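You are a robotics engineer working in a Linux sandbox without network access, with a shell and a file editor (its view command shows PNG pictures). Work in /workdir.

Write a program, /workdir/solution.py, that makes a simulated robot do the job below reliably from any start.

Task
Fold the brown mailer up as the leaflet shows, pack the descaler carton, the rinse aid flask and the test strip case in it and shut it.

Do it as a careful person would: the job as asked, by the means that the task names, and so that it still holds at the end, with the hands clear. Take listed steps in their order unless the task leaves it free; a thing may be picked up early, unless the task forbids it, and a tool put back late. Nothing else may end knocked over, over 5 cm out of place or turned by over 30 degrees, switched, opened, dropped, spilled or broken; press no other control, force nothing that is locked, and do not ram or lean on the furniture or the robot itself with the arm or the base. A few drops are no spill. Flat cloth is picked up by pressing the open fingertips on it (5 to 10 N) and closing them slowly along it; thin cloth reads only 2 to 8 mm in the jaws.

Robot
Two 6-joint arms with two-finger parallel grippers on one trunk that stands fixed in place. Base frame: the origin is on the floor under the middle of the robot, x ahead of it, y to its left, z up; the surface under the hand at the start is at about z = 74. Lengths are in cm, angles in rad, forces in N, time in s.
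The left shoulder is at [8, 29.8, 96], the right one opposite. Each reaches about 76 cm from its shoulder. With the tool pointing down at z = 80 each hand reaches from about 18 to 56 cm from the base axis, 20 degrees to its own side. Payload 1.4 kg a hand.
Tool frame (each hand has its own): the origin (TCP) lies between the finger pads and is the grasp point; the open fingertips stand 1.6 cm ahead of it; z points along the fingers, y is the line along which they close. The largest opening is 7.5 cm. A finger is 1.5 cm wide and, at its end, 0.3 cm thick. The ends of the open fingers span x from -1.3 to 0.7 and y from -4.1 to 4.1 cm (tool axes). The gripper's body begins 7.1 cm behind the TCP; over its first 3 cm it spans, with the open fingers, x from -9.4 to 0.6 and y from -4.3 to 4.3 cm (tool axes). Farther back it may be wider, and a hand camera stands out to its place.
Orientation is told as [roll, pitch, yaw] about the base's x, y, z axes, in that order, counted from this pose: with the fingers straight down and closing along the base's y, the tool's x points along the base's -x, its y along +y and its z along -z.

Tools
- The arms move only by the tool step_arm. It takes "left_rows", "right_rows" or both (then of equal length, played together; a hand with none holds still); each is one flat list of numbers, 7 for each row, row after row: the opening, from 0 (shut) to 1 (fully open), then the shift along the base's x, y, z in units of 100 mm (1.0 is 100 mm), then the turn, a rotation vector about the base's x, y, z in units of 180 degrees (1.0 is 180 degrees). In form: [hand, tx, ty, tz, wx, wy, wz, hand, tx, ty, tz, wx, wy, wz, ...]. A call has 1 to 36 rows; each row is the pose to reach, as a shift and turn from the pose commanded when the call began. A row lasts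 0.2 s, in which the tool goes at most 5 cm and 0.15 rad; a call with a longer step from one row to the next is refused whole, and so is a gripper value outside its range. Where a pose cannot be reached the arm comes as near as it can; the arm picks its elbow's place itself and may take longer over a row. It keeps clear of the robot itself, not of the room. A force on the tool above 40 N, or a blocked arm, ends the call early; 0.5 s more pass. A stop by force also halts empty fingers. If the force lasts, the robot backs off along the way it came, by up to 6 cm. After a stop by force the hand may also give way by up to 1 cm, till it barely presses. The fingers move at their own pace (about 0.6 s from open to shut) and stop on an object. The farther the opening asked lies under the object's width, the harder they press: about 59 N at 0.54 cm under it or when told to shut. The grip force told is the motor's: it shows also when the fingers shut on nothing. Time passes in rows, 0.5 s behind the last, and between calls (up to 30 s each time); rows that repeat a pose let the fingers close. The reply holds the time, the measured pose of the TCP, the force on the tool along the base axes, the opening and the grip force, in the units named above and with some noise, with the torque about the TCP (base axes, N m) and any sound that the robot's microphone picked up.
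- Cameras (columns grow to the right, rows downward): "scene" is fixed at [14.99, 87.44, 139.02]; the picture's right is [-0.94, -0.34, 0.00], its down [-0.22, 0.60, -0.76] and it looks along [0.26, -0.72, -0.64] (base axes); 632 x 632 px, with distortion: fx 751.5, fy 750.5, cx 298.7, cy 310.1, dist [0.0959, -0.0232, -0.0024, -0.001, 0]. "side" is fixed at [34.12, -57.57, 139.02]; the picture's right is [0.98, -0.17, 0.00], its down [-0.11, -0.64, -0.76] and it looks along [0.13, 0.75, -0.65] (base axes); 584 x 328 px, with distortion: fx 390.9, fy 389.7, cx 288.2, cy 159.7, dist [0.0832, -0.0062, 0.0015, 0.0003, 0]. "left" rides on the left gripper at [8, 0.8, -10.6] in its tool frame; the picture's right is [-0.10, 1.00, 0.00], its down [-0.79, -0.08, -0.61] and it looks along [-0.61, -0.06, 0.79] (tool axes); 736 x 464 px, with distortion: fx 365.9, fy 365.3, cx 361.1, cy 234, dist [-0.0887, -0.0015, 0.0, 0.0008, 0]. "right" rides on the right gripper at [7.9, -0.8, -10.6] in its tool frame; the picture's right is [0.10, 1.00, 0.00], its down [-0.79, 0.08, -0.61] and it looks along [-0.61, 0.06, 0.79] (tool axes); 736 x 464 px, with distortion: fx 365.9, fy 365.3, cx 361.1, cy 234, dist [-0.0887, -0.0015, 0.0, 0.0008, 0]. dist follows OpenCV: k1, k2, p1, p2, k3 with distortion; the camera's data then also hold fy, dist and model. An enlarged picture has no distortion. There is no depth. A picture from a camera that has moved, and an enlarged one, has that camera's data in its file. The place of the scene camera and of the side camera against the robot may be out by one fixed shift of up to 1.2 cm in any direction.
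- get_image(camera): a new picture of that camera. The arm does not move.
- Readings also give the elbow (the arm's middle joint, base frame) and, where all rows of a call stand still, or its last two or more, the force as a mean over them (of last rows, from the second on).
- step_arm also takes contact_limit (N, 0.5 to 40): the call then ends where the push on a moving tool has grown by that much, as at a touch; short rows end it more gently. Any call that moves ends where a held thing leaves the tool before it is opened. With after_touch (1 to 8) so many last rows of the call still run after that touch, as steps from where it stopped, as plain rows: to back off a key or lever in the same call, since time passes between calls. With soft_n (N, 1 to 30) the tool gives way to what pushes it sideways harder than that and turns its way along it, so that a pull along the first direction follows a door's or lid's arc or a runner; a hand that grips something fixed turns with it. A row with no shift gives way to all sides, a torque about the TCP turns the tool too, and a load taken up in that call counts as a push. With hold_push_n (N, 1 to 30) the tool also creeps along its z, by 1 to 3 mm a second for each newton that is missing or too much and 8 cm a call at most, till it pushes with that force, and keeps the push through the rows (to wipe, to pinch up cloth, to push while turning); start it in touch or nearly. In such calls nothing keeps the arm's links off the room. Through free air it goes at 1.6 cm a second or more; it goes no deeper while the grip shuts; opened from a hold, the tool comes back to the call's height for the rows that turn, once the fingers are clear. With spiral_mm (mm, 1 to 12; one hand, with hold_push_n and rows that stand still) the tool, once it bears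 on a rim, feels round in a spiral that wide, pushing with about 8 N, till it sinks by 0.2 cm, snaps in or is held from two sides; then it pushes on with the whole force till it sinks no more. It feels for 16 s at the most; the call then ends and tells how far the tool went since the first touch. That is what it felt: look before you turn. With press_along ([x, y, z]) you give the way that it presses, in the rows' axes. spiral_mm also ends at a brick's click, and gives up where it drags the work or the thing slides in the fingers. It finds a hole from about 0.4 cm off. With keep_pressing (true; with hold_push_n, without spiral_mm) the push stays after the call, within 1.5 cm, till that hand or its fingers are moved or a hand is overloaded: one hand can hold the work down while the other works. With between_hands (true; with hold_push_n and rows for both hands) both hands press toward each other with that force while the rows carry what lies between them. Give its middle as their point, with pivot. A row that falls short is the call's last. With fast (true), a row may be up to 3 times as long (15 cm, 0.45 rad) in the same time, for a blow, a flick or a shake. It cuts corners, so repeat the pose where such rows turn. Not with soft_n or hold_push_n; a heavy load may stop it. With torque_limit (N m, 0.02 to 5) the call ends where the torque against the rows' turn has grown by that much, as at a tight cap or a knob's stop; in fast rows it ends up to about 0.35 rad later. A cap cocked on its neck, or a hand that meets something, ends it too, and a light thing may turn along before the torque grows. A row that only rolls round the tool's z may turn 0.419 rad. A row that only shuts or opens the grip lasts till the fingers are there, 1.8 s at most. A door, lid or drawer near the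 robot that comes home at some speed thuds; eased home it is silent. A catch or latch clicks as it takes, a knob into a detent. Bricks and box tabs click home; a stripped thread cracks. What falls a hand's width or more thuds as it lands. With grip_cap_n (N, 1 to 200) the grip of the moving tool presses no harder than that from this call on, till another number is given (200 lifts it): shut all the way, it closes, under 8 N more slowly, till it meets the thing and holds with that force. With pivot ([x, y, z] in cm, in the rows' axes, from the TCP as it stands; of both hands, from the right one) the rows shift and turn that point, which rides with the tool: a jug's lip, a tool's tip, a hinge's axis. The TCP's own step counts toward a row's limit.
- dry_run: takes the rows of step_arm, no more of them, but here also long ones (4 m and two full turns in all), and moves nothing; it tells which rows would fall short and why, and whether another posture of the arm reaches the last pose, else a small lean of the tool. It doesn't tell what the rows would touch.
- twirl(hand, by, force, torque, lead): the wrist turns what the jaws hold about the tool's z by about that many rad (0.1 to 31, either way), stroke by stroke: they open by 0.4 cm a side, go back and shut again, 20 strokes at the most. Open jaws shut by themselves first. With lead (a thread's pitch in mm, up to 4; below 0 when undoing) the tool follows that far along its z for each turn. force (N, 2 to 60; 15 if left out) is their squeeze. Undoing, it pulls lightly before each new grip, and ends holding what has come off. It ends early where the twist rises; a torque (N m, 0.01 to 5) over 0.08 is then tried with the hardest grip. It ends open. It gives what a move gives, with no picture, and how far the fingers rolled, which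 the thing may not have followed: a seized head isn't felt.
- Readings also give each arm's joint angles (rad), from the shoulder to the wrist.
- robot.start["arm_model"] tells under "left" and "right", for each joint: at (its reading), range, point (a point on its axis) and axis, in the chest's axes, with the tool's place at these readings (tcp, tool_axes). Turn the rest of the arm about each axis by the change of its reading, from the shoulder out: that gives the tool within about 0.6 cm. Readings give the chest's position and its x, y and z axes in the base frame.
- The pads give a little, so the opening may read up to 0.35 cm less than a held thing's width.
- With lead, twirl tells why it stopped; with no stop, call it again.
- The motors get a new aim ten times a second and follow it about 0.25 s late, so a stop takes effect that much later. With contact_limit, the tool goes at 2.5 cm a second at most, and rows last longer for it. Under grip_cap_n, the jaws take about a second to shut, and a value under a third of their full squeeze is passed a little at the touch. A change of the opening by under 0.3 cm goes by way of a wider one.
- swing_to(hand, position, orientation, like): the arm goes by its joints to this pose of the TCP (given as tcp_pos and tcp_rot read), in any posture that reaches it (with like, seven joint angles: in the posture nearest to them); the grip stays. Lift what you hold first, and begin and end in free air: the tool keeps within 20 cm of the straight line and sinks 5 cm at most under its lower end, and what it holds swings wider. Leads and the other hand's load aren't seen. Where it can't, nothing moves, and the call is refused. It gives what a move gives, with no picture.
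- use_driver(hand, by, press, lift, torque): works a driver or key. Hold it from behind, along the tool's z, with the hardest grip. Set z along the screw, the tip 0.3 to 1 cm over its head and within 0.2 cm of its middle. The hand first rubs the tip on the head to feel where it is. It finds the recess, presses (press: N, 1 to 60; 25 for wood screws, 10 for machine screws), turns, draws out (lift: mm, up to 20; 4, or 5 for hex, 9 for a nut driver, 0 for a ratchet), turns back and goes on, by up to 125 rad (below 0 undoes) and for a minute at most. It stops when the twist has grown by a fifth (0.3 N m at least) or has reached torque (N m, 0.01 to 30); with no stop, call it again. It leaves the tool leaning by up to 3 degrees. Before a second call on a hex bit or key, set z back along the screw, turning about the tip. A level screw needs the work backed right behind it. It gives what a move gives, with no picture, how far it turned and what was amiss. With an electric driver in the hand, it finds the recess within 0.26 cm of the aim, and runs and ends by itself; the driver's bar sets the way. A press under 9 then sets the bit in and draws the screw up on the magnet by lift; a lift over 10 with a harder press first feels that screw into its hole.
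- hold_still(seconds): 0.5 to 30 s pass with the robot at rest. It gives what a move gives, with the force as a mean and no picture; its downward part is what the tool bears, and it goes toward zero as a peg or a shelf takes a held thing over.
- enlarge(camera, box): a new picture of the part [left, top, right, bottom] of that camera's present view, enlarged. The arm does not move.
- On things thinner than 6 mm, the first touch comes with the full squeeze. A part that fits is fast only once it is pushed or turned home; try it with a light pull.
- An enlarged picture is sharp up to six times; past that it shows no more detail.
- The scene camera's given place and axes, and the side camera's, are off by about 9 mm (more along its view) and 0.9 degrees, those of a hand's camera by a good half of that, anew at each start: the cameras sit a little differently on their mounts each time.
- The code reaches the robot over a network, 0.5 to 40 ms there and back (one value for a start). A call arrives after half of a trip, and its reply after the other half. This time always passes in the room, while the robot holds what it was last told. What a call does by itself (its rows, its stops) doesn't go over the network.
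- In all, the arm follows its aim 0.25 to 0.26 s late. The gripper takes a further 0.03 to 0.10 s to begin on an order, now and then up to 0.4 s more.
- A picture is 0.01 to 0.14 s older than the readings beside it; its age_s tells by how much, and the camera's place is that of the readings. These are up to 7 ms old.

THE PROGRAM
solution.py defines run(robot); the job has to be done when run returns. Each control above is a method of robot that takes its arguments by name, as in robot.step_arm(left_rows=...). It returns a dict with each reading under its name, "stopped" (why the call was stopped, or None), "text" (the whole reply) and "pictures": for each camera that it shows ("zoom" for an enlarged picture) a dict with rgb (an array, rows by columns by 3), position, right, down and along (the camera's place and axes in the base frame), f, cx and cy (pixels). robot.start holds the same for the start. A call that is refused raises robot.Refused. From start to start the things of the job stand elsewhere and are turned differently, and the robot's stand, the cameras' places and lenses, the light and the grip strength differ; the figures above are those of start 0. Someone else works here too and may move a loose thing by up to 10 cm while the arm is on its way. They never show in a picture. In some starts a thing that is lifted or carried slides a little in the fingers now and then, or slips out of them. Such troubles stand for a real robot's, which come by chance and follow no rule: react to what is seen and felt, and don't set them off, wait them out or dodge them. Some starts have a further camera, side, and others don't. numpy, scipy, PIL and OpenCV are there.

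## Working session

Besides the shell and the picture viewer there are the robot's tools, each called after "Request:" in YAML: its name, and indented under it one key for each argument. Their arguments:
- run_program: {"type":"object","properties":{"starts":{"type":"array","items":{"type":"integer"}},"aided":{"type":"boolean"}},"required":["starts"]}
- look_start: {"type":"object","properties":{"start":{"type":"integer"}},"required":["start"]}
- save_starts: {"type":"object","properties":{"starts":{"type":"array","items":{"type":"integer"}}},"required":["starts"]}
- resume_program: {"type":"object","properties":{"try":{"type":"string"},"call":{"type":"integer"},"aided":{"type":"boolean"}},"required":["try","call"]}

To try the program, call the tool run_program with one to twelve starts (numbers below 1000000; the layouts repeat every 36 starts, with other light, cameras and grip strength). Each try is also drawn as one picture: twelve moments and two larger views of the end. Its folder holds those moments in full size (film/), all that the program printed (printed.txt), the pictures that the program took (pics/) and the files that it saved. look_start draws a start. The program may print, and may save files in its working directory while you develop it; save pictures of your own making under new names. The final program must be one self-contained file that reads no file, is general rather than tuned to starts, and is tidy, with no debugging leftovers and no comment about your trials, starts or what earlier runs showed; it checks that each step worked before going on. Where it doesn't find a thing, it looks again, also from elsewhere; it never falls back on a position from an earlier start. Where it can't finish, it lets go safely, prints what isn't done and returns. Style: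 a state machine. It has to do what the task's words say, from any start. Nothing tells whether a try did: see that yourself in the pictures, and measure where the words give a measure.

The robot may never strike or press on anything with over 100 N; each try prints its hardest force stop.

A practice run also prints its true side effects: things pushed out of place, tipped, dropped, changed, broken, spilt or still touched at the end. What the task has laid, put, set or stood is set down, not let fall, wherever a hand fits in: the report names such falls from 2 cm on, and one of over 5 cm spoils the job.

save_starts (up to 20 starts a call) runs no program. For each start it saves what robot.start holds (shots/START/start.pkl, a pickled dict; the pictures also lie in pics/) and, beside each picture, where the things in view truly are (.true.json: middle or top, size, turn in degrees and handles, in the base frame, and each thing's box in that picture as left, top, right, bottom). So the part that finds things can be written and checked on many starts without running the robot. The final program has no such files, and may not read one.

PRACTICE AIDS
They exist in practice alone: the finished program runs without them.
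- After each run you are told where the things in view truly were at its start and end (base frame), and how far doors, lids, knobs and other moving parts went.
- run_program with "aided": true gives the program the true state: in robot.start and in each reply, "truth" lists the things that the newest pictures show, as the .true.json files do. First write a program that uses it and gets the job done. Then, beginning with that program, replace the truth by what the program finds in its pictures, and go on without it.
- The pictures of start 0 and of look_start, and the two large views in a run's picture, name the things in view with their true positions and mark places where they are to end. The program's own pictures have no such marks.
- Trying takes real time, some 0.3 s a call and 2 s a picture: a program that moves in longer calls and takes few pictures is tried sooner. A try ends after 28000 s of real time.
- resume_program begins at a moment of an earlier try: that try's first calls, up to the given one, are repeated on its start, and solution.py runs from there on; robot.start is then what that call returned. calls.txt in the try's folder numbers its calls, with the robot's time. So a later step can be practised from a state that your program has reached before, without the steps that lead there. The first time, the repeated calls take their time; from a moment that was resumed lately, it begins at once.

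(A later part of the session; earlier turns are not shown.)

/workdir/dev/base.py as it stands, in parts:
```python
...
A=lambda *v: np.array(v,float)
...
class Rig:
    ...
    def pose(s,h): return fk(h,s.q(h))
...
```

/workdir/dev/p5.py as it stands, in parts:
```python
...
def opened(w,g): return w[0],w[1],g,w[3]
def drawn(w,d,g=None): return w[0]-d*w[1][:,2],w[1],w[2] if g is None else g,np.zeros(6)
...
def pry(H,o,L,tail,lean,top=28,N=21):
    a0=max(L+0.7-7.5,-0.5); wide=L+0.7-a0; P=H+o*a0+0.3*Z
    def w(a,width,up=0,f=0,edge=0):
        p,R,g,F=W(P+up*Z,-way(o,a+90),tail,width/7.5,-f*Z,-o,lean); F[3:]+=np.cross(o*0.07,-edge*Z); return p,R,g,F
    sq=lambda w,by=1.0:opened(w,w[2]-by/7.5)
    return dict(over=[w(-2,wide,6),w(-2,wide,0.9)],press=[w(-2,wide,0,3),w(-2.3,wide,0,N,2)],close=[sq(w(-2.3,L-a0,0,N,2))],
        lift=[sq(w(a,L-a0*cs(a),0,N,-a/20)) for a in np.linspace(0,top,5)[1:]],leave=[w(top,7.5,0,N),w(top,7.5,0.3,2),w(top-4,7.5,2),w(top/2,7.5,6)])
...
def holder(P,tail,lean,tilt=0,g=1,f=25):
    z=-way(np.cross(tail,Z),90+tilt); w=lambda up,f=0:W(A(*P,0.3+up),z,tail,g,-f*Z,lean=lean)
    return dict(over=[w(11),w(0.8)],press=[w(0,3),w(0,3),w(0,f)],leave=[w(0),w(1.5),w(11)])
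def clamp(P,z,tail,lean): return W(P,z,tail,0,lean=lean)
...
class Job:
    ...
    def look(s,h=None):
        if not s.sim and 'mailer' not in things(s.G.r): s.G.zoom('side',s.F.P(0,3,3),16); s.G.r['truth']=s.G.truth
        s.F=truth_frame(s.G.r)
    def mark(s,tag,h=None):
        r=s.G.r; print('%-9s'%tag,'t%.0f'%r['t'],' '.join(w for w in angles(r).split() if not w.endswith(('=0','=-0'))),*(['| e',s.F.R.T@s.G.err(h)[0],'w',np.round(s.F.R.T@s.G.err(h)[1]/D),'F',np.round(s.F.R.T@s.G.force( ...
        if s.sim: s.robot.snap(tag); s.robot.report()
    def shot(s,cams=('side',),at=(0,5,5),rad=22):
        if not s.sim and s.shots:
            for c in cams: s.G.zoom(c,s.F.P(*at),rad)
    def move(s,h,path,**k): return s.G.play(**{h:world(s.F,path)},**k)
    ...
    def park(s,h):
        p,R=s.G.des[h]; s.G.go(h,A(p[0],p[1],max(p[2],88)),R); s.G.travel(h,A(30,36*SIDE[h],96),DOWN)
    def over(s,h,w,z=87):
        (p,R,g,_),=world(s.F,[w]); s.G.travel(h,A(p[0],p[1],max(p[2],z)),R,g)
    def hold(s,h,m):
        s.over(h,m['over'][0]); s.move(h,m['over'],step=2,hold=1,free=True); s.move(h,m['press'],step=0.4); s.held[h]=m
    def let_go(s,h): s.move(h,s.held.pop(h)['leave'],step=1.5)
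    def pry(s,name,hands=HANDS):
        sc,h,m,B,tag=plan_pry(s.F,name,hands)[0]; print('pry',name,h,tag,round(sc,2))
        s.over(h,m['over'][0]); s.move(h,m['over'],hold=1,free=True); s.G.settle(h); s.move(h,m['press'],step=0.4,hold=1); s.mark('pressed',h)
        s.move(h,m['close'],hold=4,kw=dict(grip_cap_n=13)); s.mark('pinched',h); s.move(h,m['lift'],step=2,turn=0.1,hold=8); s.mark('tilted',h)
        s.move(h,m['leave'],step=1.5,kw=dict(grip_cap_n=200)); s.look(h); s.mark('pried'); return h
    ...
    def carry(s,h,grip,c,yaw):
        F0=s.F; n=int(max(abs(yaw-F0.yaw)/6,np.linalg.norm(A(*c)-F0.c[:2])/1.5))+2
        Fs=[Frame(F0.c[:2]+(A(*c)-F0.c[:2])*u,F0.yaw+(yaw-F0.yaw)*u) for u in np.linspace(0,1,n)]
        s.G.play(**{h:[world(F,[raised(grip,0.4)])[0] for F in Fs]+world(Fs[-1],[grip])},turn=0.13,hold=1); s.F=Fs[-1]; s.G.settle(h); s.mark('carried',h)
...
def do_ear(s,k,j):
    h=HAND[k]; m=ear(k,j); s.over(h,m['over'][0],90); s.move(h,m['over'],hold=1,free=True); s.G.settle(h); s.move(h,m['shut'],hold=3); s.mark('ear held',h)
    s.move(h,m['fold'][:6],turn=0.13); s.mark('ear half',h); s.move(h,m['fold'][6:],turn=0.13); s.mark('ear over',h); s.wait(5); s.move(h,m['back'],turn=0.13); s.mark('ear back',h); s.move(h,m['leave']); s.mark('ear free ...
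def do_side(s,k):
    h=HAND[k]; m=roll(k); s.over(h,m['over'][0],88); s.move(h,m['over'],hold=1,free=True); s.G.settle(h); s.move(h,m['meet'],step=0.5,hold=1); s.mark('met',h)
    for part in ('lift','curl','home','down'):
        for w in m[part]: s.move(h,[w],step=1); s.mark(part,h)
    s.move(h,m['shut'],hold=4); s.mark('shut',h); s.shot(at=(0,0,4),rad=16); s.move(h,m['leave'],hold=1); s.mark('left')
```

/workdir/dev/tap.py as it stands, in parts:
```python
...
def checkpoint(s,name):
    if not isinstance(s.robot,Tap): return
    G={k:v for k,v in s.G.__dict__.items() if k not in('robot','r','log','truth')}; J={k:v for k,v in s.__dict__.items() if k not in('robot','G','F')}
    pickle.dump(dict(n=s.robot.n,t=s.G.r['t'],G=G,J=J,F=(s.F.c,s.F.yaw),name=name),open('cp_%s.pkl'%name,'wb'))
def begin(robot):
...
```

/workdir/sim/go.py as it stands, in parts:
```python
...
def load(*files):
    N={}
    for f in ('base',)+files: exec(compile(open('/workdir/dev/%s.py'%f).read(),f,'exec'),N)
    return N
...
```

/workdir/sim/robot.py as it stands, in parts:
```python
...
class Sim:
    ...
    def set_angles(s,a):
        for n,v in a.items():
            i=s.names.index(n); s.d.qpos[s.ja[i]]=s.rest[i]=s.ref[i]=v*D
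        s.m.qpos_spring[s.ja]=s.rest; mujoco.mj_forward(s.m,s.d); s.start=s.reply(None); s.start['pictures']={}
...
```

```bash
cd /workdir && for f in dev/e9.py dev/e11.py dev/e12.py dev/tap.py dev/mk.py sim/t6.py sim/t2.py sim/go.py sim/run; do echo "#### $f"; cat $f; done
```

```text
#### dev/e9.py
def front(s):
    s.park('left')
    h,m=s.wedge('front wall',150,[((x,y),0) for x in (3.5,7) for y in (-1,1)]); w=m['back'][-1]; s.move(h,[drawn(w,6,0.6)]); s.let_go(OTHER[h]); s.park(OTHER[h]); s.look(); s.mark('front'); s.shot()
    grip=clamp(A(4*(1 if h=='right' else -1),-5.39,4.6),-Z,X*(-1 if h=='right' else 1),0)
    s.over(h,drawn(grip,6,0.6)); s.move(h,[drawn(grip,6,0.6),opened(grip,0.6)],free=True); s.move(h,[grip],hold=4); s.mark('gripped',h)
    s.carry(h,grip,(34,0),-90); s.move(h,[opened(grip,0.4)],hold=2); s.move(h,[drawn(grip,6,0.4)]); s.park(h); s.look(); s.mark('placed'); s.shot(); checkpoint(s,'placed')
def wing(s,k,top=168):
    h=HAND[k]; s.pry(h+' lid wing',(h,))
    h,m=s.wedge(h+' lid wing',top,[((-k*x,y),0) for x in (3,6) for y in (15,17.5)],(h,),6); s.move(h,[drawn(m['back'][-1],6,0.6)]); s.let_go(OTHER[h]); s.park(OTHER[h]); s.park(h); s.look(); s.mark('wing'); s.shot()
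def crank(s,h,grip,steps):
    C=A(0,12.3,0.15); path=[]
    for w,l,down in steps:
        Mw=0.317*(0.47*w+5)*D; Ml=0.29*(0.47*(w-l)+5)*D; top=A(0,5.39,0.15)+6.91*way(Y,w)
        p,=turned([grip],C,Rx(l),top-C); f=(Mw+Ml)/0.069*way(Y,w+90)-down*way(Y,w)
        path.append(loaded(p,f,np.cross((top-p[0])/100,f)-Ml*X))
    s.move(h,path,step=1)
def back(s):
    s.hold('left',holder((-5.5,-0.2),Y,25,g=0.2)); grip=clamp(A(8.72,16.3,2.0),-Z,Y,25)
    s.over('right',drawn(grip,7,0.6)); s.move('right',[drawn(grip,7,0.6),opened(grip,0.6)],free=True); s.G.settle('right'); s.move('right',[grip],hold=4); s.mark('gripped','right'); checkpoint(s,'wing')
    for st in ((15,0,0),(30,0,0),(50,0,0),(70,0,2),(90,0,4)):
        crank(s,'right',grip,[st]); s.mark('crank %d'%st[0],'right')
    s.shot(); checkpoint(s,'crank90')
def work(s):
    front(s); wing(s,1); checkpoint(s,'wing1'); back(s)
def run(robot): work(begin(robot))
#### dev/e11.py
def crank(s,h,grip,steps):
    C=A(0,12.3,0.15); path=[]
    for w,l,down in steps:
        Mw=0.38*(0.47*w+5)*D; Ml=0.35*(0.47*(w-l)+5)*D; top=A(0,5.39,0.15)+6.91*way(Y,w)
        p,=turned([grip],C,Rx(l),top-C); f=(Mw+Ml)/0.069*way(Y,w+90)-down*way(Y,w)
        path.append(loaded(p,f,np.cross((top-p[0])/100*A(0,1,1),f)-Ml*X))
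    s.move(h,path,step=1)
def work(s):
    grip=clamp(A(8.72,16.3,2.0),-Z,Y,25)
    crank(s,'right',grip,[(100,0,14)]); s.mark('100','right'); s.let_go('left'); s.park('left'); s.mark('free','right')
    for st in ((115,0,10),(130,0,5),(140,0,2),(148,0,2)):
        crank(s,'right',grip,[st]); s.mark('crank %d'%st[0],'right')
    s.shot(); s.wait(10); s.mark('held','right')
    C=A(0,12.3,0.15)
    for w in (135,120,105,90):
        top=A(0,5.39,0.15)+6.91*way(Y,w); p,=turned([grip],C,Rx(0),top-C); u=(w-86)/62; f=13*u*way(Y,w+90)-(2+8*u)*way(Y,w)
        s.move('right',[loaded(p,f,np.cross((top-p[0])/100*A(0,1,1),f)-0.4*u*X)],step=1); s.mark('ease %d'%w,'right')
    s.move('right',[opened(loaded(p,(0,0,0)),0.5)],hold=2); s.move('right',[drawn(p,7,0.5)]); s.park('right'); s.G.zoom('side',s.F.P(0,5,5),16); s.G.r['truth']=s.G.truth; s.look(); s.mark('back'); checkpoint(s,'back')
def run(robot): work(begin(robot))
#### dev/e12.py
def place(s,c):
    h='left'; grip=clamp(A(-4,-5.8,4.6),-Z,X,0)
    s.over(h,drawn(grip,6,0.6)); s.move(h,[drawn(grip,6,0.6),opened(grip,0.6)],free=True); s.move(h,[grip],hold=4); s.mark('gripped',h)
    s.carry(h,grip,c,-90); s.move(h,[opened(grip,0.4)],hold=2); s.move(h,[drawn(grip,7,0.4)]); s.look(); s.mark('placed')
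def work(s):
    if s.sim: s.park('left'); s.park('right')
    else: place(s,(38,0))
    s.hold('left',holder((-13.5,0),X,20,g=0)); checkpoint(s,'h'); do_ear(s,1,-1); do_ear(s,1,1); s.park('right'); s.let_go('left'); s.look(); s.shot(); checkpoint(s,'ears')
    s.pry('right inner wall',('right',)); s.park('right'); s.hold('left',holder((-5,-0.5),Y,22,tilt=8,g=0)); checkpoint(s,'h2'); do_side(s,1); checkpoint(s,'side')
def run(robot): work(begin(robot))
#### dev/tap.py
class Tap:
    """dev: counts calls, saves and restores checkpoints"""
    def __init__(s,robot): s._r=robot; s.n=0; s.start=robot.start; s.Refused=robot.Refused
    def __getattr__(s,k):
        f=getattr(s._r,k)
        def call(**kw): s.n+=1; return f(**kw)
        return call
def checkpoint(s,name):
    if not isinstance(s.robot,Tap): return
    G={k:v for k,v in s.G.__dict__.items() if k not in('robot','r','log','truth')}; J={k:v for k,v in s.__dict__.items() if k not in('robot','G','F')}
    pickle.dump(dict(n=s.robot.n,t=s.G.r['t'],G=G,J=J,F=(s.F.c,s.F.yaw),name=name),open('cp_%s.pkl'%name,'wb'))
def begin(robot):
    import base64
    s=Job(Tap(robot))
    if STATE:
        d=pickle.loads(base64.b64decode(STATE)); s.G.__dict__.update(d['G']); s.__dict__.update(d['J']); s.robot.n+=d['n']; s.F=Frame(*d['F'])
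        print('resumed',d['name'],d['t'],s.G.r['t'])
    else: s.G.off={'left':A(-0.49,-0.5,0.67,-0.31,-0.21,-0.12)*D,'right':A(-0.6,-0.52,0.48,-0.13,-0.97,0.41)*D}
    return s
#### dev/mk.py
import sys,glob,base64,pickle
src=''.join(open('/workdir/dev/%s.py'%f).read() for f in sys.argv[1].split()+['tap']); st=''
if len(sys.argv)>2:
    f,=glob.glob('/workdir/runs/%s*/cp_%s.pkl'%(sys.argv[2],sys.argv[3])); b=open(f,'rb').read(); st=base64.b64encode(b).decode(); d=pickle.loads(b)
    print(f.split('/')[-2],'call',d['n'],'t',d['t'],[l for l in open(f.rsplit('/',1)[0]+'/calls.txt') if l.startswith('%d '%d['n'])])
open('/workdir/solution.py','w').write(src+'STATE=%r\n'%st)
#### sim/t6.py
from go import *
import sys
N=load('p5','tap',sys.argv[1]); globals().update({k:v for k,v in N.items() if k[0]!='_'})
r=Sim((38,0),-90,edge=22,err=0,seed=1)
r.set_angles({'front wall':84,'back wall':82,'lid':-83,'right lid wing':95,'left lid wing':100,**eval(sys.argv[2] if len(sys.argv)>2 else '{}')}); s=Job(r)
attempt(work,s)
r.film('view/a.png',views=((12,22),),cols=6,span=44,W=300,H=220,at=(3,0,8))
#### sim/t2.py
from go import *
import sys
N=load('p5','tap',sys.argv[1]); globals().update({k:v for k,v in N.items() if k[0]!='_'})
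r=Sim((41.6,-2.1),-83,edge=22,err=0,seed=1); s=Job(r)
attempt(work,s)
r.film('view/a.png',views=((75,20),),cols=5,span=50,W=320,H=240,at=(0,6,8))
#### sim/go.py
import sys; sys.path.insert(0,'/workdir/sim')
from robot import *
def load(*files):
    N={}
    for f in ('base',)+files: exec(compile(open('/workdir/dev/%s.py'%f).read(),f,'exec'),N)
    return N
def attempt(f,*a):
    try: f(*a)
    except RuntimeError as e:
        import traceback; print('FAIL',e,[x.lineno for x in traceback.extract_tb(e.__traceback__)])
#### sim/run
#!/bin/bash
cd /workdir; PYTHONPATH=/workdir/sim:/workdir/dev:$PYTHONPATH OMP_NUM_THREADS=1 OPENBLAS_NUM_THREADS=1 exec python3 "$@"
```

```bash
cd /workdir && cat sim/model.py sim/robot.py
```

```text
"""own offline model of the cell (design aid only)"""
import numpy as np, mujoco
from scipy.spatial import ConvexHull
from scipy.spatial.transform import Rotation as Ro
D=np.pi/180
T=0.15
def mir(p): return [(-x,y) for x,y in p]
def flip(p): return [(x,-y) for x,y in p]
def sym(p): return p+mir(p)[::-1]
EAR=[(9.49,5.68),(14.2,5.68),(14.62,6.08),(14.62,10.5),(12.1,11.95),(9.49,12.18)]
WING=[(8.72,12.57),(9.9,12.7),(11.0,13.1),(12.9,14.6),(14.7,16.85),(14.72,19.9),(8.72,22.05)]
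# name: parent, pivot(x,y), axis(x,y), outline, crease length
PAN={'base':(None,(0,0),None,sym([(9.82,-5.39),(9.82,5.39)]),0),
 'front wall':('base',(0,-5.39),(-1,0),sym([(9.49,-12.3),(9.49,-5.39)]),19),
 'back wall':('base',(0,5.39),(1,0),sym([(9.49,5.39),(9.49,12.3)]),19),
 'lid':('back wall',(0,12.3),(1,0),sym([(8.72,12.3),(8.72,22.76)]),17.4),
 'tuck flap':('lid',(0,22.76),(1,0),sym([(8.35,22.76),(8.35,26.6),(7.6,28.3),(5.9,29.0)]),16.7)}
for nm,s in (('right',1),('left',-1)):
    f=(lambda p:p) if s>0 else mir
    PAN[nm+' front ear']=('front wall',(s*9.49,0),(0,-s),f(flip(EAR)),6.4)
    PAN[nm+' back ear']=('back wall',(s*9.49,0),(0,-s),f(EAR),6.4)
    PAN[nm+' lid wing']=('lid',(s*8.72,0),(0,-s),f(WING),9.5)
    PAN[nm+' outer wall']=('base',(s*9.82,0),(0,-s),f([(9.82,-5.5),(16.73,-5.5),(16.73,5.5),(9.82,5.5)]),10.8)
    PAN[nm+' wall top']=(nm+' outer wall',(s*16.73,0),(0,-s),f([(16.73,-5.13),(17.41,-5.13),(17.41,5.13),(16.73,5.13)]),10.3)
    PAN[nm+' inner wall']=(nm+' wall top',(s*17.41,0),(0,-s),f([(17.41,-5.13),(24.12,-4.82),(24.12,4.82),(17.41,5.13)]),10.3)
ITEMS={'descaler carton':((8.5,5,1.8),0.05,'.9 .4 .1 1'),'rinse aid flask':((9.1,4.6,2),0.06,'.1 .25 .8 1'),'test strip case':((7.6,4.4,1.6),0.03,'.05 .55 .5 1')}
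V=lambda a:' '.join('%.6g'%x for x in np.ravel(a))
C=lambda *a:V(np.array(a,float)/100)
TIP=[(0.6,0,1.6),(-0.6,0,1.6),(0.6,0.3,1.6),(-0.6,0.3,1.6),(-1.75,0,0.3),(-1.75,0.35,0.3),(0.6,0,-1.15),(0.6,0.88,-1.15),(-1,0.88,-1.15),(-3.05,0,-1.15),(-3.05,0.45,-1.15)]
MID=[(0.6,0,-1.15),(0.6,0.88,-1.15),(-1,0.88,-1.15),(-3.05,0,-1.15),(-3.05,0.45,-1.15),(-4.9,0,-3.2),(-4.9,0.7,-3.2),(0.6,2.85,-5.3),(-2,2.85,-5.3),(0.6,0,-6.8),(0.6,2.6,-6.8),(-5,0,-6.8),(-5,2,-6.8)]
TAIL=[(-4.9,0,-3.2),(-4.9,0.7,-3.2),(-6.35,0,-4.2),(-9.5,0,-5.25),(-9.5,0.8,-5.25),(-9.5,0,-6.8),(-9.5,1,-6.8),(-4.9,0,-6.8),(-4.9,2,-6.8)]
def xml(c,yaw,items,edge=22,mu_f=1.0,mu_c=0.45):
    asset=[]; 
    def panel(n):
        par,pv,ax,out,L=PAN[n]; p0=PAN[par][1] if par else (0,0); k=n.replace(' ','_')
        asset.append('<mesh name="%s" vertex="%s"/>'%(k,C(*[(x-pv[0],y-pv[1],z) for x,y in out for z in (-T,T)])))
        s='<body name="%s" '%k
        if par: s+='pos="%s"><joint name="%s" axis="%d %d 0" range="%d %d" damping="%g" armature="1e-5" stiffness="%g" solreflimit="0.004 1" solimplimit="0.99 0.999 0.001"/>'%(C(pv[0]-p0[0],pv[1]-p0[1],0),k,*ax,-140,100 if ('top' in n or 'inner' in n) else 172,L*6e-4,L*0.02)
        else: s+='pos="%s" euler="0 0 %g"><freejoint name="base"/>'%(C(c[0],c[1],74.15),yaw)
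        s+='<geom name="%s" type="mesh" mesh="%s" density="170" friction="%g" rgba=".76 .6 .4 1"/>'%(k,k,mu_c)
        return s+''.join(panel(m) for m in PAN if PAN[m][0]==n)+'</body>'
    blank=panel('base'); arms=''; act=''; eq=''
    for i,(nm,P) in enumerate((('tip',TIP),('mid',MID),('tail',TAIL))):
        for s in (1,-1): asset.append('<mesh name="%s%d" vertex="%s"/>'%(nm,s,C(*[(x,s*y,z) for x,y,z in P])))
    for h,sg,ct,ca in (('left',1,2,5),('right',-1,4,3)):
        g='priority="1" solimp="0.97 0.998 0.0004" contype="%d" conaffinity="%d" rgba="%s" friction="%g"'%(ct,ca,'.25 .25 .3 1' if sg>0 else '.32 .25 .25 1',mu_f)
        J=lambda i,ax,fr,kd:'<joint name="%s%d" axis="%s" frictionloss="%g" damping="%g" armature="0.03" solreffriction="0.004 1" solimpfriction="0.999 0.9999 0.001"/>'%(h,i,V(ax),fr,kd)
        I=lambda m:'<inertial pos="0 0 0" mass="%g" diaginertia="%s"/>'%(m,V([m*2e-3]*3))
        fing=''.join('<body name="%s_f%d" gravcomp="1"><joint name="%s_f%d" type="slide" axis="0 %d 0" range="0 0.0375" damping="60" armature="0.5"/>%s%s</body>'%(h,s,h,s,s,I(0.05),''.join('<geom name="%s_%s%d" type="mesh" mesh="%s%d" condim="4" %s/>'%(h,n,s,n,s,g) for n in ('tip','mid','tail'))) for s in (1,-1))
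        arms+=f'''<body pos="{C(6,30*sg,96)}" gravcomp="1">{J(0,(0,0,-sg),.35,5)}{I(.5)}
<body pos="{C(2,0,0)}" gravcomp="1">{J(1,(0,1,0),1.8,5)}{I(1)}<geom name="{h}_upper" type="capsule" fromto="{C(0,0,0,0,0,26.4)}" size=".035" {g}/>
<body pos="{C(0,0,26.4)}" gravcomp="1">{J(2,(0,1,0),1.26,5)}{I(1)}<geom name="{h}_fore" type="capsule" fromto="{C(-6,0,5,-6,0,24.5)}" size=".032" {g}/>
<body pos="{C(-6,0,24.5)}" gravcomp="1">{J(3,(0,1,0),.16,1.5)}{I(.5)}<geom name="{h}_j4" type="cylinder" fromto="{C(0,-3.5,0,0,3.5,0)}" size=".031" {g}/>
<body pos="{C(0,0,7.4)}" euler="0 180 0" gravcomp="1"><geom name="{h}_j5" type="cylinder" fromto="{C(2,0,0,7.5,0,0)}" size=".029" {g}/>{I(.3)}
<body euler="{-sg*90} 0 0" gravcomp="1">{J(4,(sg,0,0),.1,1.5)}{I(.3)}
<body euler="0 180 0" gravcomp="1">{J(5,(0,0,-sg),.1,1.5)}{I(.4)}<geom name="{h}_cyl" type="cylinder" fromto="{C(0,0,-3,0,0,8)}" size=".0295" {g}/>
<body name="{h}_tcp" pos="{C(4.4,0,16.63)}" gravcomp="1">{I(.1)}<geom name="{h}_plate" type="box" pos="{C(-4.4,0,-7.85)}" size="{C(5,4.3,.75)}" {g}/>
<geom name="{h}_cam" type="box" pos="{C(8.7,.8*sg,-11.5)}" euler="0 -37.6 0" size="{C(1.2,1.2,1.2)}" {g}/><geom name="{h}_stalk" type="capsule" fromto="{C(-2,0,-13,7.5,.8*sg,-13)}" size=".009" {g}/>{fing}</body></body></body></body></body></body></body></body>'''
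        for i,k in enumerate((80,80,80,10,10,10)): act+='<position name="%s%d" joint="%s%d" kp="%g" forcerange="-28 28"/>'%(h,i,h,i,k)
        act+='<position name="%s_g" joint="%s_f1" kp="80000" forcerange="-90 118"/>'%(h,h)
        eq+='<joint joint1="%s_f1" joint2="%s_f-1" solref="0.004 1" solimp="0.99 0.999 0.001"/>'%(h,h)
    its=''.join('<body name="%s" pos="%s" euler="0 0 %g"><freejoint/><geom name="%s" type="box" size="%s" mass="%g" friction="0.5" rgba="%s"/></body>'%(n.replace(' ','_'),C(x,y,74+ITEMS[n][0][2]/2),a,n.replace(' ','_'),C(*np.array(ITEMS[n][0])/2),ITEMS[n][1],ITEMS[n][2]) for n,(x,y,a) in items.items())
    ex=''.join('<exclude body1="%s_outer_wall" body2="%s_inner_wall"/>'%(s,s) for s in ('left','right'))
    ex+=''.join('<exclude body1="%s_%s" body2="%s"/>'%(s,a,b) for s in ('left','right') for a,b in (('inner_wall','base'),))
    for s in ('left','right'):
        k=1 if s=='right' else -1
        eq+='<connect name="%s_latch" site1="%s_a" site2="%s_b" active="false" solref="0.01 1"/>'%(s,s,s)
        blank=blank.replace('<geom name="%s_inner_wall"'%s,'<site name="%s_a" pos="%s"/><geom name="%s_inner_wall"'%(s,C(k*6.8,0,0),s)).replace('<geom name="base"','<site name="%s_b" pos="%s"/><geom name="base"'%(s,C(k*9.14,0,0.11)))
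    return f'''<mujoco><compiler angle="degree"/><option timestep="0.002" integrator="implicitfast" cone="elliptic" impratio="5"><flag multiccd="enable"/></option>
<default><geom solref="0.004 1" solimp="0.98 0.995 0.001" conaffinity="7"/></default><asset>{''.join(asset)}</asset>
<worldbody><geom name="table" type="box" pos="{C(edge+40,0,72)}" size="{C(40,70,2)}" friction="{mu_c}" rgba=".45 .46 .48 1"/>{arms}{blank}{its}</worldbody>
<contact>{ex}</contact><equality>{eq}</equality><actuator>{act}</actuator></mujoco>'''
import sys,os; sys.path.insert(0,os.path.dirname(__file__))
import numpy as np, mujoco, cv2, pickle, copy
from model import *
import importlib.util
K={}; exec(open('/workdir/dev/base.py').read(),K)
ik,fk,jac,rot,rvec,to_rpy,LO,HI=[K[n] for n in 'ik fk jac rot rvec to_rpy LO HI'.split()]
HANDS=('left','right'); KP=np.array([80,80,80,10,10,10.])
class Refused(Exception): pass
class Sim:
    Refused=Refused
    def __init__(s,c=(40,0),yaw=-90,items={},edge=22,seed=None,err=0,stiff=1,**kw):
        s.m=mujoco.MjModel.from_xml_string(xml(c,yaw,items,edge,**kw)); s.d=mujoco.MjData(s.m); m=s.m; s.items=list(items)
        s.names=[n for n in PAN if n!='base']; s.jid=np.array([m.joint(n.replace(' ','_')).id for n in s.names]); s.ja=m.jnt_qposadr[s.jid]
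        m.jnt_stiffness[s.jid]*=stiff
        s.rest=np.zeros(len(s.jid)); s.ref=s.rest.copy()
        s.qa={h:np.array([m.joint(h+str(i)).qposadr[0] for i in range(6)]) for h in HANDS}; s.ca={h:m.actuator(h+'0').id for h in HANDS}
        rng=np.random.default_rng(seed); s.off={h:err*rng.normal(size=6)*np.array([.25,.25,.25,.4,.4,2])*D for h in HANDS}
        s.cmd={}; s.g={h:1. for h in HANDS}; s.gnow={h:1. for h in HANDS}; s.qt={}
        for h,p in (('left',(29,27,100)),('right',(29,-27,100))):
            s.cmd[h]=(np.array(p,float),K['DOWN']); q=ik(h,*s.cmd[h]); s.d.qpos[s.qa[h]]=q+s.off[h]; s.qt[h]=q; s.d.ctrl[s.ca[h]:s.ca[h]+7]=[*(q+s.off[h]),0.0375]
            for k in (1,-1): s.d.joint('%s_f%d'%(h,k)).qpos=0.0375
        s.frames=[]; s.hits={}; s.sounds=[]; s.calls=0; s.maxf=0; s.every=0; s.tnext=0
        mujoco.mj_forward(m,s.d); s.start=s.reply(None); s.start['pictures']={}
    def set_angles(s,a):
        for n,v in a.items():
            i=s.names.index(n); s.d.qpos[s.ja[i]]=s.rest[i]=s.ref[i]=v*D
        s.m.qpos_spring[s.ja]=s.rest; mujoco.mj_forward(s.m,s.d); s.start=s.reply(None); s.start['pictures']={}
    def crease(s,dt):
        q=s.d.qpos[s.ja]; r=s.rest; up=q>r
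        a=np.minimum(0.49*q,q-6*D); b=np.minimum(0.595*q,q-6*D)
        rn=np.where(up,np.maximum(r,np.minimum(a,q)),r); rn=np.where(up&(rn<b),rn+(b-rn)*dt/5.5,rn)
        s.ref=np.where(rn>r,rn,s.ref)
        lo=s.ref-0.53*np.maximum(s.ref-q-np.where(s.ref>10*D,2.5,9)*D,0)
        s.rest=np.where(~up,np.minimum(rn,lo),rn); s.m.qpos_spring[s.ja]=s.rest
        for k in HANDS:
            e=s.m.equality(k+'_latch').id
            if not s.d.eq_active[e] and np.linalg.norm(s.d.site(k+'_a').xpos-s.d.site(k+'_b').xpos)<0.002: s.d.eq_active[e]=1; s.sounds.append('click')
    def q(s,h): return s.d.qpos[s.qa[h]]-s.off[h]
    def wrench(s,h):
        tau=s.d.actuator_force[s.ca[h]:s.ca[h]+6]-s.m.dof_damping[s.qa[h]]*s.d.qvel[s.qa[h]]; J=jac(h,s.q(h)); J[:3]/=100
        return -np.linalg.lstsq(J.T,tau,rcond=1e-3)[0]
    def advance(s,T,q1=None):
        n=int(round(T/0.01)); q0=dict(s.qt)
        for i in range(n):
            for h in HANDS:
                if q1 and h in q1: s.qt[h]=q0[h]+(q1[h]-q0[h])*(i+1)/n
                c=s.d.ctrl[s.ca[h]:s.ca[h]+6]; c+=(s.qt[h]+s.off[h]-c)*0.08
                s.gnow[h]+=np.clip(s.g[h]-s.gnow[h],-1/60,1/60); s.d.ctrl[s.ca[h]+6]=max(0.0004,0.0375*s.gnow[h])
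            mujoco.mj_step(s.m,s.d,5); s.crease(0.01)
        s.note()
        if s.every and s.d.time>=s.tnext: s.tnext=s.d.time+s.every; s.snap()
    def note(s):
        f=np.zeros(6)
        for i,c in enumerate(s.d.contact):
            a,b=s.m.geom(c.geom1).name,s.m.geom(c.geom2).name
            ra,rb=[x.split('_')[-1].rstrip('-1') in ('mid','tail','plate','cam','stalk','cyl','j4','j5','fore','upper','tip') for x in (a,b)]
            if not(ra or rb): continue
            if rb and not ra: a,b=b,a
            mujoco.mj_contactForce(s.m,s.d,i,f)
            if f[0]>0.1 and (ra and rb or 'tip' not in a):
                e=s.hits.setdefault((a,b),[s.d.time,s.d.time,0]); e[1]=s.d.time; e[2]=max(e[2],f[0])
    def report(s):
        if s.hits: print('   hits:','; '.join('%s/%s t%.0f-%.0f %.1fN'%(*k,*v) for k,v in s.hits.items()))
        s.hits={}
    def truth(s):
        b=s.d.body('base'); R=b.xmat.reshape(3,3)
        out=[dict(name='brown mailer',centre=[round(float(x),1) for x in b.xpos*100],yaw=round(float(np.arctan2(R[1,0],R[0,0])/D)),tilt=round(float(np.arccos(min(1,R[2,2]))/D)))]
        out+=[dict(name='brown mailer '+n,now=round(float(s.d.qpos[a]/D),1)) for n,a in zip(s.names,s.ja)]
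        for n in s.items:
            b=s.d.body(n.replace(' ','_')); R=b.xmat.reshape(3,3); out.append(dict(name=n,centre=[round(float(x),1) for x in b.xpos*100],yaw=round(float(np.arctan2(R[1,0],R[0,0])/D)),tilt=round(float(np.arccos(min(1,R[2,2]))/D))))
        return out
    def reply(s,stopped,text=''):
        r=dict(t=round(s.d.time,1),stopped=stopped,text=text+''.join('\nsound: '+x for x in s.sounds),truth=s.truth(),pictures={}); s.sounds=[]; r['text']='t:'+r['text']
        for h in HANDS:
            q=s.q(h); p,R=fk(h,q); w=s.wrench(h)
            r.update({h+'_tcp_pos':list(p.round(2)),h+'_tcp_rot':list(to_rpy(R).round(3)),h+'_force':list(w[:3].round(1)),h+'_torque':list(w[3:].round(2)),h+'_joint angles':list(np.insert(q,2,0).round(3)),
              h+'_gripper_width':round(float(200*s.d.joint(h+'_f1').qpos[0]),2),h+'_gripper_force':round(max(0,float(-s.d.actuator_force[s.ca[h]+6]/2)),1)})
        return r
    def step_arm(s,left_rows=None,right_rows=None,grip_cap_n=None,**kw):
        rows={h:np.reshape(r,(-1,7)) for h,r in (('left',left_rows),('right',right_rows)) if r is not None}; c0=dict(s.cmd); s.calls+=1; stopped=None; text=''
        for h,r in rows.items():
            if len(r)>36: raise Refused('rows')
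            d=np.diff(np.vstack([np.zeros(7),r]),axis=0)
            if np.linalg.norm(d[:,1:4],axis=1).max()>0.5: raise Refused('step too long')
            Rs=[np.eye(3)]+[rot(x[4:]*np.pi) for x in r]
            if max(np.linalg.norm(rvec(b@a.T)) for a,b in zip(Rs,Rs[1:]))>0.151: raise Refused('turn too long')
            if grip_cap_n: s.m.actuator_forcerange[s.ca[h]+6]=(-2*min(59,grip_cap_n),118)
        for i in range(len(next(iter(rows.values())))):
            q1={}
            for h,r in rows.items():
                s.cmd[h]=(c0[h][0]+10*r[i,1:4],rot(r[i,4:]*np.pi)@c0[h][1]); s.g[h]=r[i,0]; q=ik(h,*s.cmd[h])
                if q is None or (q<LO-1e-3).any() or (q>HI+1e-3).any(): text='\nrow out of reach'
                else: q1[h]=q
            s.advance(0.2,q1)
            f=max(np.linalg.norm(s.wrench(h)[:3]) for h in rows); s.maxf=max(s.maxf,f)
            if f>40: stopped='force'; text='\nforce stop'
            if text:
                for h in rows: s.qt[h]=s.q(h); s.cmd[h]=fk(h,s.qt[h])
                break
        s.advance(0.5)
        return s.reply(stopped,text)
    def hold_still(s,seconds):
        for i in range(int(np.ceil(seconds/0.5))): s.advance(0.5)
        return s.reply(None)
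    def get_image(s,camera): return dict(truth=s.truth(),pictures={camera:None})
    def snap(s,tag=''): s.frames.append((s.d.geom_xpos.copy(),s.d.geom_xmat.copy(),'%s t%.1f'%(tag,s.d.time),s.d.body('base').xpos.copy(),s.d.body('base').xmat.copy()))
    def save(s): return pickle.dumps({k:v for k,v in s.__dict__.items() if k not in('frames','faces')})
    def load(s,b): s.__dict__.update(pickle.loads(b)); s.frames=[]
    def hulls(s):
        m=s.m; s.faces=[]
        for i in range(m.ngeom):
            t=m.geom_type[i]; z=m.geom_size[i]
            if t==7: a=m.mesh_vertadr[m.geom_dataid[i]]; v=m.mesh_vert[a:a+m.mesh_vertnum[m.geom_dataid[i]]].astype(float)
            elif t==6: v=np.array([[a,b,c] for a in(-1,1) for b in(-1,1) for c in(-1,1)])*z
            else: v=np.array([[z[0]*np.cos(a),z[0]*np.sin(a),c*z[1]] for a in np.arange(10)*np.pi/5 for c in(-1,1)])
            H=ConvexHull(v); F=[]
            for e in np.unique(H.equations.round(4),axis=0):
                p=v[abs(v@e[:3]+e[3])<1.5e-4]
                if len(p)<3: continue
                c=p.mean(0); u=p[0]-c; w=np.cross(e[:3],u); F.append((p[np.argsort(np.arctan2((p-c)@w,(p-c)@u))],e[:3]))
            s.faces.append(F)
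    def draw(s,fr,az,el,span=44,W=400,H=300,at=(0,0,8),yaw=None):
        """orthographic; az=0 looks from the box's front"""
        if not hasattr(s,'faces'): s.hulls()
        X,M,tag,bp,bm=fr; y=np.arctan2(bm[3],bm[0]) if yaw is None else yaw*D; B=rot([0,0,y]); c=np.array([bp[0],bp[1],.74])+B@np.array(at)/100
        R=rot([0,0,y+az*D])@rot([-el*D,0,0]); E=np.c_[R[:,0],-R[:,2],R[:,1]]; k=W/span*100
        im=np.full((H,W,3),235,np.uint8); Z=np.full((H,W),9.,np.float32); U,Vv=np.meshgrid(np.arange(W,dtype=np.float32),np.arange(H,dtype=np.float32))
        for i,F in enumerate(s.faces):
            G=M[i].reshape(3,3)
            if s.m.geom(i).name.endswith(('upper','fore')): continue
            for p,n in F:
                n=E.T@G@n
                if n[2]>-0.02: continue
                q=(p@G.T+X[i]-c)@E; uv=q[:,:2]*k+(W/2,H/2); a=np.maximum(np.floor(uv.min(0)).astype(int),0); b=np.minimum(np.ceil(uv.max(0)).astype(int)+1,(W,H))
                if (b<=a).any(): continue
                mk=np.zeros((b[1]-a[1],b[0]-a[0]),np.uint8); P=((uv-a)*16).round().astype(np.int32); cv2.fillConvexPoly(mk,P,1,8,4); cv2.polylines(mk,[P],True,2,1,8,4)
                sl=np.s_[a[1]:b[1],a[0]:b[0]]; z=np.clip(q[0,2]-(n[0]*(U[sl]-uv[0,0])+n[1]*(Vv[sl]-uv[0,1]))/k/n[2],q[:,2].min(),q[:,2].max())
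                ok=(mk>0)&(z<Z[sl]+2e-4); Z[sl][ok]=z[ok]; col=s.m.geom_rgba[i,2::-1]*255*(0.75+0.45*(n@[-.35,-.6,-.7]))
                im[sl][ok]=np.clip(col,0,255); im[sl][ok&(mk==2)]=np.clip(col*0.55,0,255)
        cv2.putText(im,tag,(3,13),0,0.45,(0,0,200),1); return im
    def film(s,out,views=((25,30),),cols=4,n=None,**kw):
        fr=s.frames
        if n and len(fr)>n: fr=[fr[int(round(i))] for i in np.linspace(0,len(fr)-1,n)]
        ims=[s.draw(f,*v,**kw) for f in fr for v in views]; ims+=[ims[0]*0]*(-len(ims)%cols)
        cv2.imwrite(out,np.vstack([np.hstack(ims[i:i+cols]) for i in range(0,len(ims),cols)]))
```

View /workdir/start0/pics/000_scene.png

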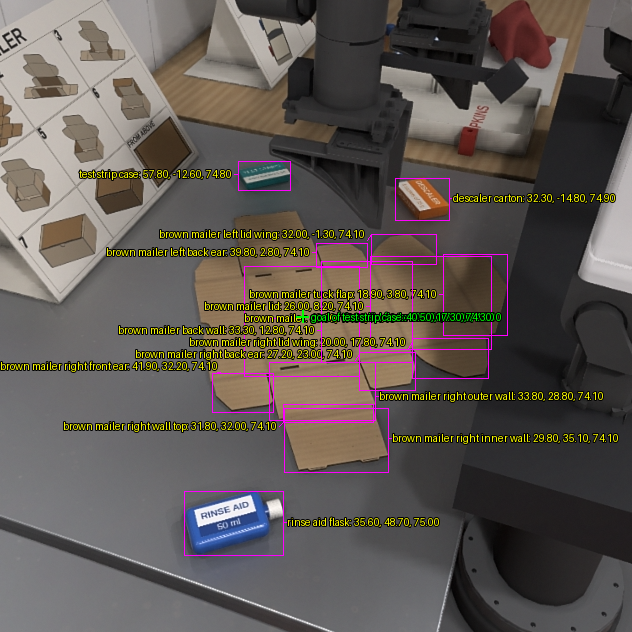

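```bash
cd /workdir && cat > dev/e12.py <<'E'
def place(s,c):
    h='left'; grip=clamp(A(-4,-5.8,4.6),-Z,X,0)
    s.over(h,drawn(grip,6,0.6)); s.move(h,[drawn(grip,6,0.6),opened(grip,0.6)],free=True); s.move(h,[grip],hold=4); s.mark('gripped',h)
    s.carry(h,grip,c,-90); s.move(h,[opened(grip,0.4)],hold=2); s.move(h,[drawn(grip,7,0.4)]); s.look(); s.mark('placed')
def work(s):
    if s.sim: s.park('left'); s.park('right')
    else: place(s,(38,0))
    s.hold('left',holder((-20.5,0),-X,-10,g=1)); checkpoint(s,'h'); do_ear(s,1,-1); s.look(); do_ear(s,1,1); s.park('right'); s.let_go('left'); s.look(); s.shot(); checkpoint(s,'ears')
    if s.sim: s.robot.set_angles({'right inner wall':11})
    else: s.pry('right inner wall',('right',))
    s.park('right'); s.hold('left',holder((-5,-0.5),Y,22,tilt=8,g=0)); checkpoint(s,'h2'); do_side(s,1); checkpoint(s,'side')
def run(robot): work(begin(robot))
E
time sim/run sim/t6.py e12
```

```text
ear held  t20 [38.0, 0.8, 74.2] y-86 t0 BW=78 FW=87 LIW=2 LLW=100 LOW=-2 LWT=-1 L=-85 RFE=26 RLW=95 | e [-0.24 -0.9  -0.59] w [-1. -0.  1.] F [ 4. -4.  5.] g 0.2 20.9
ear half  t23 [37.4, 1.2, 74.2] y-84 t1 BW=79 FW=86 LIW=1 LLW=100 LOW=-2 LWT=1 L=-85 RFE=88 RLW=95 ROW=1 | e [ 0.56 -1.15 -0.79] w [-3. -1.  1.] F [ 7. -9.  4.] g 0.26 36.3
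ear over  t26 [36.6, 1.0, 74.2] y-78 t0 BW=79 FW=86 LIW=1 LLW=100 L=-85 RFE=146 RLW=95 | e [ 0.74 -0.72 -0.72] w [-2. -1. -0.] F [-8.  9.  1.] g 0.26 36.0
ear back  t33 [28.3, 1.5, 74.2] y-42 t0 BW=80 FW=88 LLW=100 LOW=-1 L=-86 RFE=44 RLW=95 | e [ 0.48 -0.24 -0.61] w [-0. -2. -1.] F [-6.  9.  1.] g 0.23 29.5
   hits: left_mid-1/tuck_flap t29-33 2.5N
ear free  t35 [28.3, 1.4, 74.2] y-42 t0 BW=79 FW=84 LLW=100 L=-85 RFE=61 RLW=95
ear held  t43 [29.5, 1.7, 74.2] y-50 t0 BW=88 FW=84 LLW=100 L=-86 RFE=61 RLW=95 | e [-0.27  0.17 -0.15] w [ 0. -0.  1.] F [ 4. 11. -0.] g 0.14 7.7
ear half  t46 [30.1, 6.3, 74.2] y-75 t0 BW=87 FW=84 LBE=7 LLW=100 L=-85 RBE=49 RFE=61 RLW=95 | e [ 0.61 -0.58 -0.73] w [-2. -2. -1.] F [ 3. 10.  2.] g 0.16 19.4
   hits: left_mid1/left_back_ear t46-46 2.4N
ear over  t49 [29.5, 8.1, 74.4] y-82 t1 BW=76 FW=84 LBE=45 LLW=100 LOW=-2 L=-85 RBE=116 RFE=61 RLW=95 ROW=1 | e [-0.5   0.11 -1.32] w [ 0.  2. -2.] F [  2. -13.   6.] g 0.27 38.7
   hits: left_mid1/left_back_ear t47-49 2.8N
ear back  t56 [26.4, 2.2, 75.3] y-60 t12 BW=74 FW=84 LBE=24 LLW=100 L=-78 RBE=75 RFE=61 RLW=95 ROW=7 | e [-0.26 -1.02 -1.14] w [-3. -1.  2.] F [2. 9. 2.] g 0.3 40.8
   hits: left_mid1/left_back_ear t50-55 16.1N; left_mid1/left_outer_wall t51-54 4.0N
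ear free  t58 [26.4, 2.1, 74.2] y-60 t0 BW=76 FW=84 LBE=24 LLW=100 L=-79 RBE=66 RFE=61 RLW=95 ROW=7
FAIL out of reach left [29.28 18.32 75.98] [0.22 0.28 2.62 0.15 1.42 2.09] [8, 8, 102, 94, 93]
real	0m6.296s
user	0m6.120s
sys	0m0.078s
```

```bash
cd /workdir && sed -i 's/impratio="5">/impratio="5" noslip_iterations="4">/' sim/model.py && time sim/run sim/t6.py e12
```

```text
ear held  t22 [38.2, 0.6, 74.2] y-87 t0 BW=78 FW=87 LIW=1 LLW=100 LWT=-1 L=-85 RFE=26 RLW=95 | e [-0.21 -0.8  -0.6 ] w [-1. -0.  0.] F [ 4. -4.  5.] g 0.2 26.0
ear half  t25 [37.7, 0.4, 74.2] y-86 t0 BW=78 FW=87 LIW=1 LLW=100 LWT=-1 L=-85 RFE=91 RLW=95 | e [ 0.11 -0.83 -0.73] w [-2. -0. -0.] F [ 9. -9.  4.] g 0.26 36.6
ear over  t28 [36.0, 0.9, 74.2] y-78 t0 BW=78 FW=87 LLW=100 L=-85 RFE=146 RLW=95 | e [ 0.43 -0.19 -0.71] w [-1. -1. -0.] F [-7.  8.  2.] g 0.23 33.6
ear back  t35 [28.4, 1.2, 74.1] y-43 t0 BW=79 FW=88 LLW=100 L=-85 RFE=46 RLW=95 | e [ 0.23 -0.05 -0.46] w [-0. -1. -1.] F [-6. 11.  1.] g 0.21 26.8
   hits: left_mid-1/tuck_flap t30-30 0.8N; left_mid1/tuck_flap t32-33 3.2N
ear free  t37 [28.4, 1.2, 74.2] y-43 t0 BW=78 FW=84 LLW=100 L=-85 RFE=61 RLW=95
ear held  t46 [29.5, 2.0, 74.2] y-50 t0 BW=88 FW=84 LLW=100 L=-85 RBE=1 RFE=61 RLW=95 | e [ 0.11 -0.14 -0.35] w [-1. -1.  0.] F [ 3. 11.  0.] g 0.09 1.3
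ear half  t49 [29.7, 6.2, 74.2] y-74 t0 BW=86 FW=84 LBE=1 LLW=100 L=-85 RBE=49 RFE=61 RLW=95 | e [ 0.97 -0.8  -0.98] w [-2. -2. -1.] F [ 2. 10.  2.] g 0.16 14.0
ear over  t52 [28.4, 8.7, 74.2] y-88 t0 BW=74 FW=84 LBE=52 LLW=100 LOW=2 L=-85 RBE=107 RFE=61 RLW=95 | e [ 0.93  1.02 -1.36] w [ 3. -1. -6.] F [  2. -16.   7.] g 0.25 33.8
   hits: left_mid1/left_back_ear t49-52 2.1N
ear back  t59 [30.2, 6.5, 74.2] y-76 t0 BW=81 FW=84 LBE=28 LLW=100 L=-85 RBE=59 RFE=61 RLW=95 | e [ 0.17 -1.93 -1.7 ] w [-5. -1.  1.] F [ 0. 10.  3.] g 0.24 35.6
   hits: left_mid1/left_back_ear t52-59 5.2N
ear free  t61 [30.2, 6.5, 74.2] y-76 t0 BW=76 FW=84 LBE=28 LLW=100 L=-85 RBE=62 RFE=61 RLW=95
FAIL out of reach left [29.4  18.34 75.98] [0.22 0.29 2.61 0.16 1.42 2.09] [8, 8, 102, 94, 93]
real	0m7.338s
user	0m7.284s
sys	0m0.052s
```

View /workdir/view/a.png

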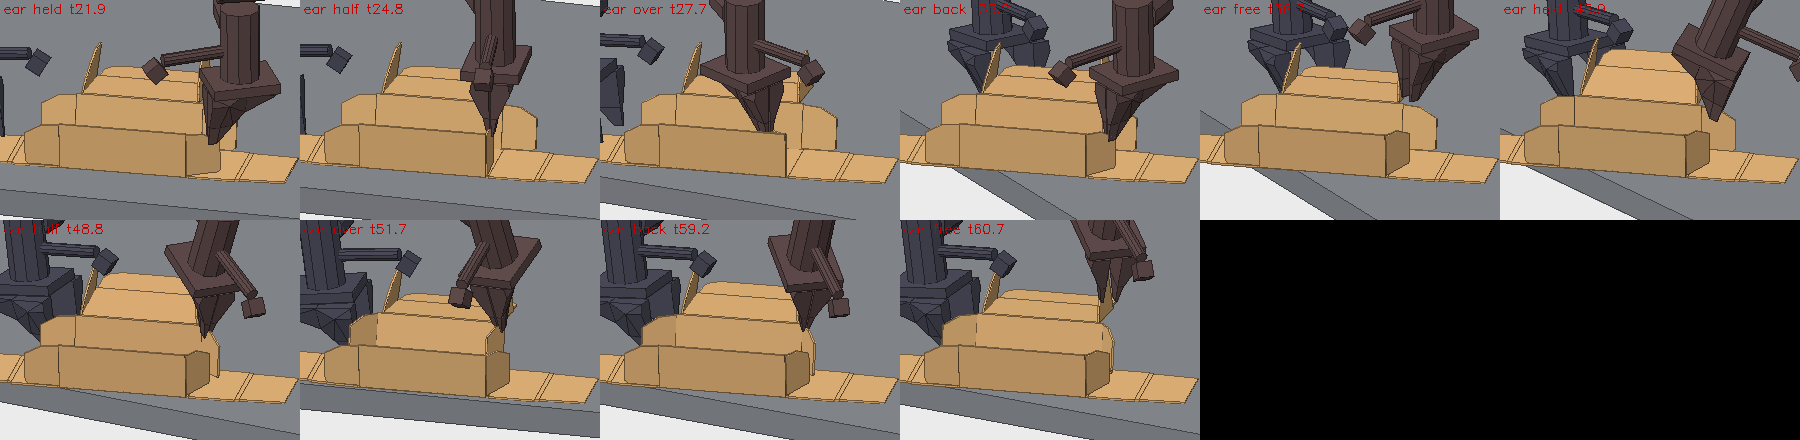

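```bash
cd /workdir && cat > sim/t7.py <<'E'
from go import *
import sys
N=load('p5','tap','e12'); globals().update({k:v for k,v in N.items() if k[0]!='_'})
r=Sim((38,0),-90,edge=22,err=0,seed=1)
r.set_angles({'front wall':84,'back wall':82,'lid':-83,'right lid wing':95,'left lid wing':100}); s=Job(r)
def cont(tag):
    f=np.zeros(6); out=[]
    for i,c in enumerate(r.d.contact):
        mujoco.mj_contactForce(r.m,r.d,i,f)
        if f[0]>0.5: out.append('%s/%s %.1f %.1f'%(r.m.geom(c.geom1).name,r.m.geom(c.geom2).name,f[0],np.hypot(f[1],f[2])))
    print(tag,out)
m0=s.mark
def mk(tag,h=None): m0(tag,h); cont(tag); print(s.G.pose('left')[0])
s.mark=mk
s.park('left'); s.park('right')
s.hold('left',holder((-20.5,0),-X,-10,g=1)); mk('h','left'); do_ear(s,1,-1)
E
sim/run sim/t7.py
```

```text
h         t12 [38.0, 0.3, 74.0] y-90 t0 BW=79 FW=84 LIW=1 LLW=100 L=-85 RLW=95 | e [0.34 0.36 0.22] w [ 0. -1.  0.] F [-5. -4. 36.] g 7.5 0
h ['table/base 1.7 0.8', 'table/base 2.5 1.1', 'table/left_outer_wall 6.8 3.1', 'table/left_wall_top 44.1 17.9', 'table/left_wall_top 6.9 3.0', 'table/left_inner_wall 33.0 6.2', 'table/left_inner_wall 9.6 4.3', 'table/left_inner_wall 36.0 6.6', 'table/left_inner_wall 57.8 7.9', 'left_tip1/left_inner_wall 29.3 15.6', 'left_tip-1/left_inner_wall 164.0 34.7']
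[37.64 20.53 75.76]
ear held  t22 [38.2, 0.6, 74.2] y-87 t0 BW=78 FW=87 LIW=1 LLW=100 LWT=-1 L=-85 RFE=26 RLW=95 | e [-0.21 -0.8  -0.6 ] w [-1. -0.  0.] F [ 4. -4.  5.] g 0.2 26.0
ear held ['table/left_wall_top 1.6 0.7', 'table/left_inner_wall 1.5 0.7', 'left_tip-1/left_inner_wall 3.1 3.1', 'right_tip1/right_front_ear 12.6 11.7', 'right_tip1/right_front_ear 1.1 1.0', 'right_tip-1/right_front_ear 19.0 16.7']
[37.73 21.38 75.88]
ear half  t25 [37.7, 0.4, 74.2] y-86 t0 BW=78 FW=87 LIW=1 LLW=100 LWT=-1 L=-85 RFE=91 RLW=95 | e [ 0.11 -0.83 -0.73] w [-2. -0. -0.] F [ 9. -9.  4.] g 0.26 36.6
ear half ['table/base 0.7 0.3', 'table/base 1.1 0.5', 'table/right_outer_wall 0.9 0.4', 'table/left_outer_wall 2.2 1.0', 'table/left_wall_top 10.1 1.6', 'table/left_wall_top 3.9 1.4', 'table/left_inner_wall 13.4 0.8', 'table/left_inner_wall 8.8 0.8', 'left_tip1/left_inner_wall 35.7 6.0', 'left_tip-1/left_inner_wall 2.5 2.5', 'right_tip1/right_front_ear 9.4 1.1', 'right_tip1/right_front_ear 9.4 0.8', 'right_tip1/right_front_ear 8.4 0.7', 'right_tip1/right_front_ear 8.3 0.7', 'right_tip-1/right_front_ear 9.7 0.5', 'right_tip-1/right_front_ear 8.9 0.5', 'right_tip-1/right_front_ear 8.9 0.5', 'right_tip-1/right_front_ear 9.8 0.4']
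[37.56 21.3  75.83]
ear over  t28 [36.0, 0.9, 74.2] y-78 t0 BW=78 FW=87 LLW=100 L=-85 RFE=146 RLW=95 | e [ 0.43 -0.19 -0.71] w [-1. -1. -0.] F [-7.  8.  2.] g 0.23 33.6
ear over ['table/left_wall_top 4.0 1.8', 'table/left_inner_wall 3.8 1.7', 'left_tip1/left_inner_wall 8.1 8.0', 'right_tip1/right_front_ear 12.4 10.0', 'right_tip-1/right_front_ear 19.9 19.9']
[37.42 21.29 75.79]
ear back  t35 [28.4, 1.2, 74.1] y-43 t0 BW=79 FW=88 LLW=100 L=-85 RFE=46 RLW=95 | e [ 0.23 -0.05 -0.46] w [-0. -1. -1.] F [-6. 11.  1.] g 0.21 26.8
   hits: left_mid-1/tuck_flap t30-30 0.8N; left_mid1/tuck_flap t32-33 3.2N
ear back ['table/left_tip-1 38.4 9.0', 'table/left_outer_wall 2.7 1.2', 'right_tip1/right_front_ear 20.3 19.4', 'right_tip-1/right_front_ear 25.3 19.8']
[37.41 21.28 75.78]
ear free  t37 [28.4, 1.2, 74.2] y-43 t0 BW=78 FW=84 LLW=100 L=-85 RFE=61 RLW=95
ear free ['table/left_tip-1 38.4 9.0']
[37.41 21.28 75.78]
```

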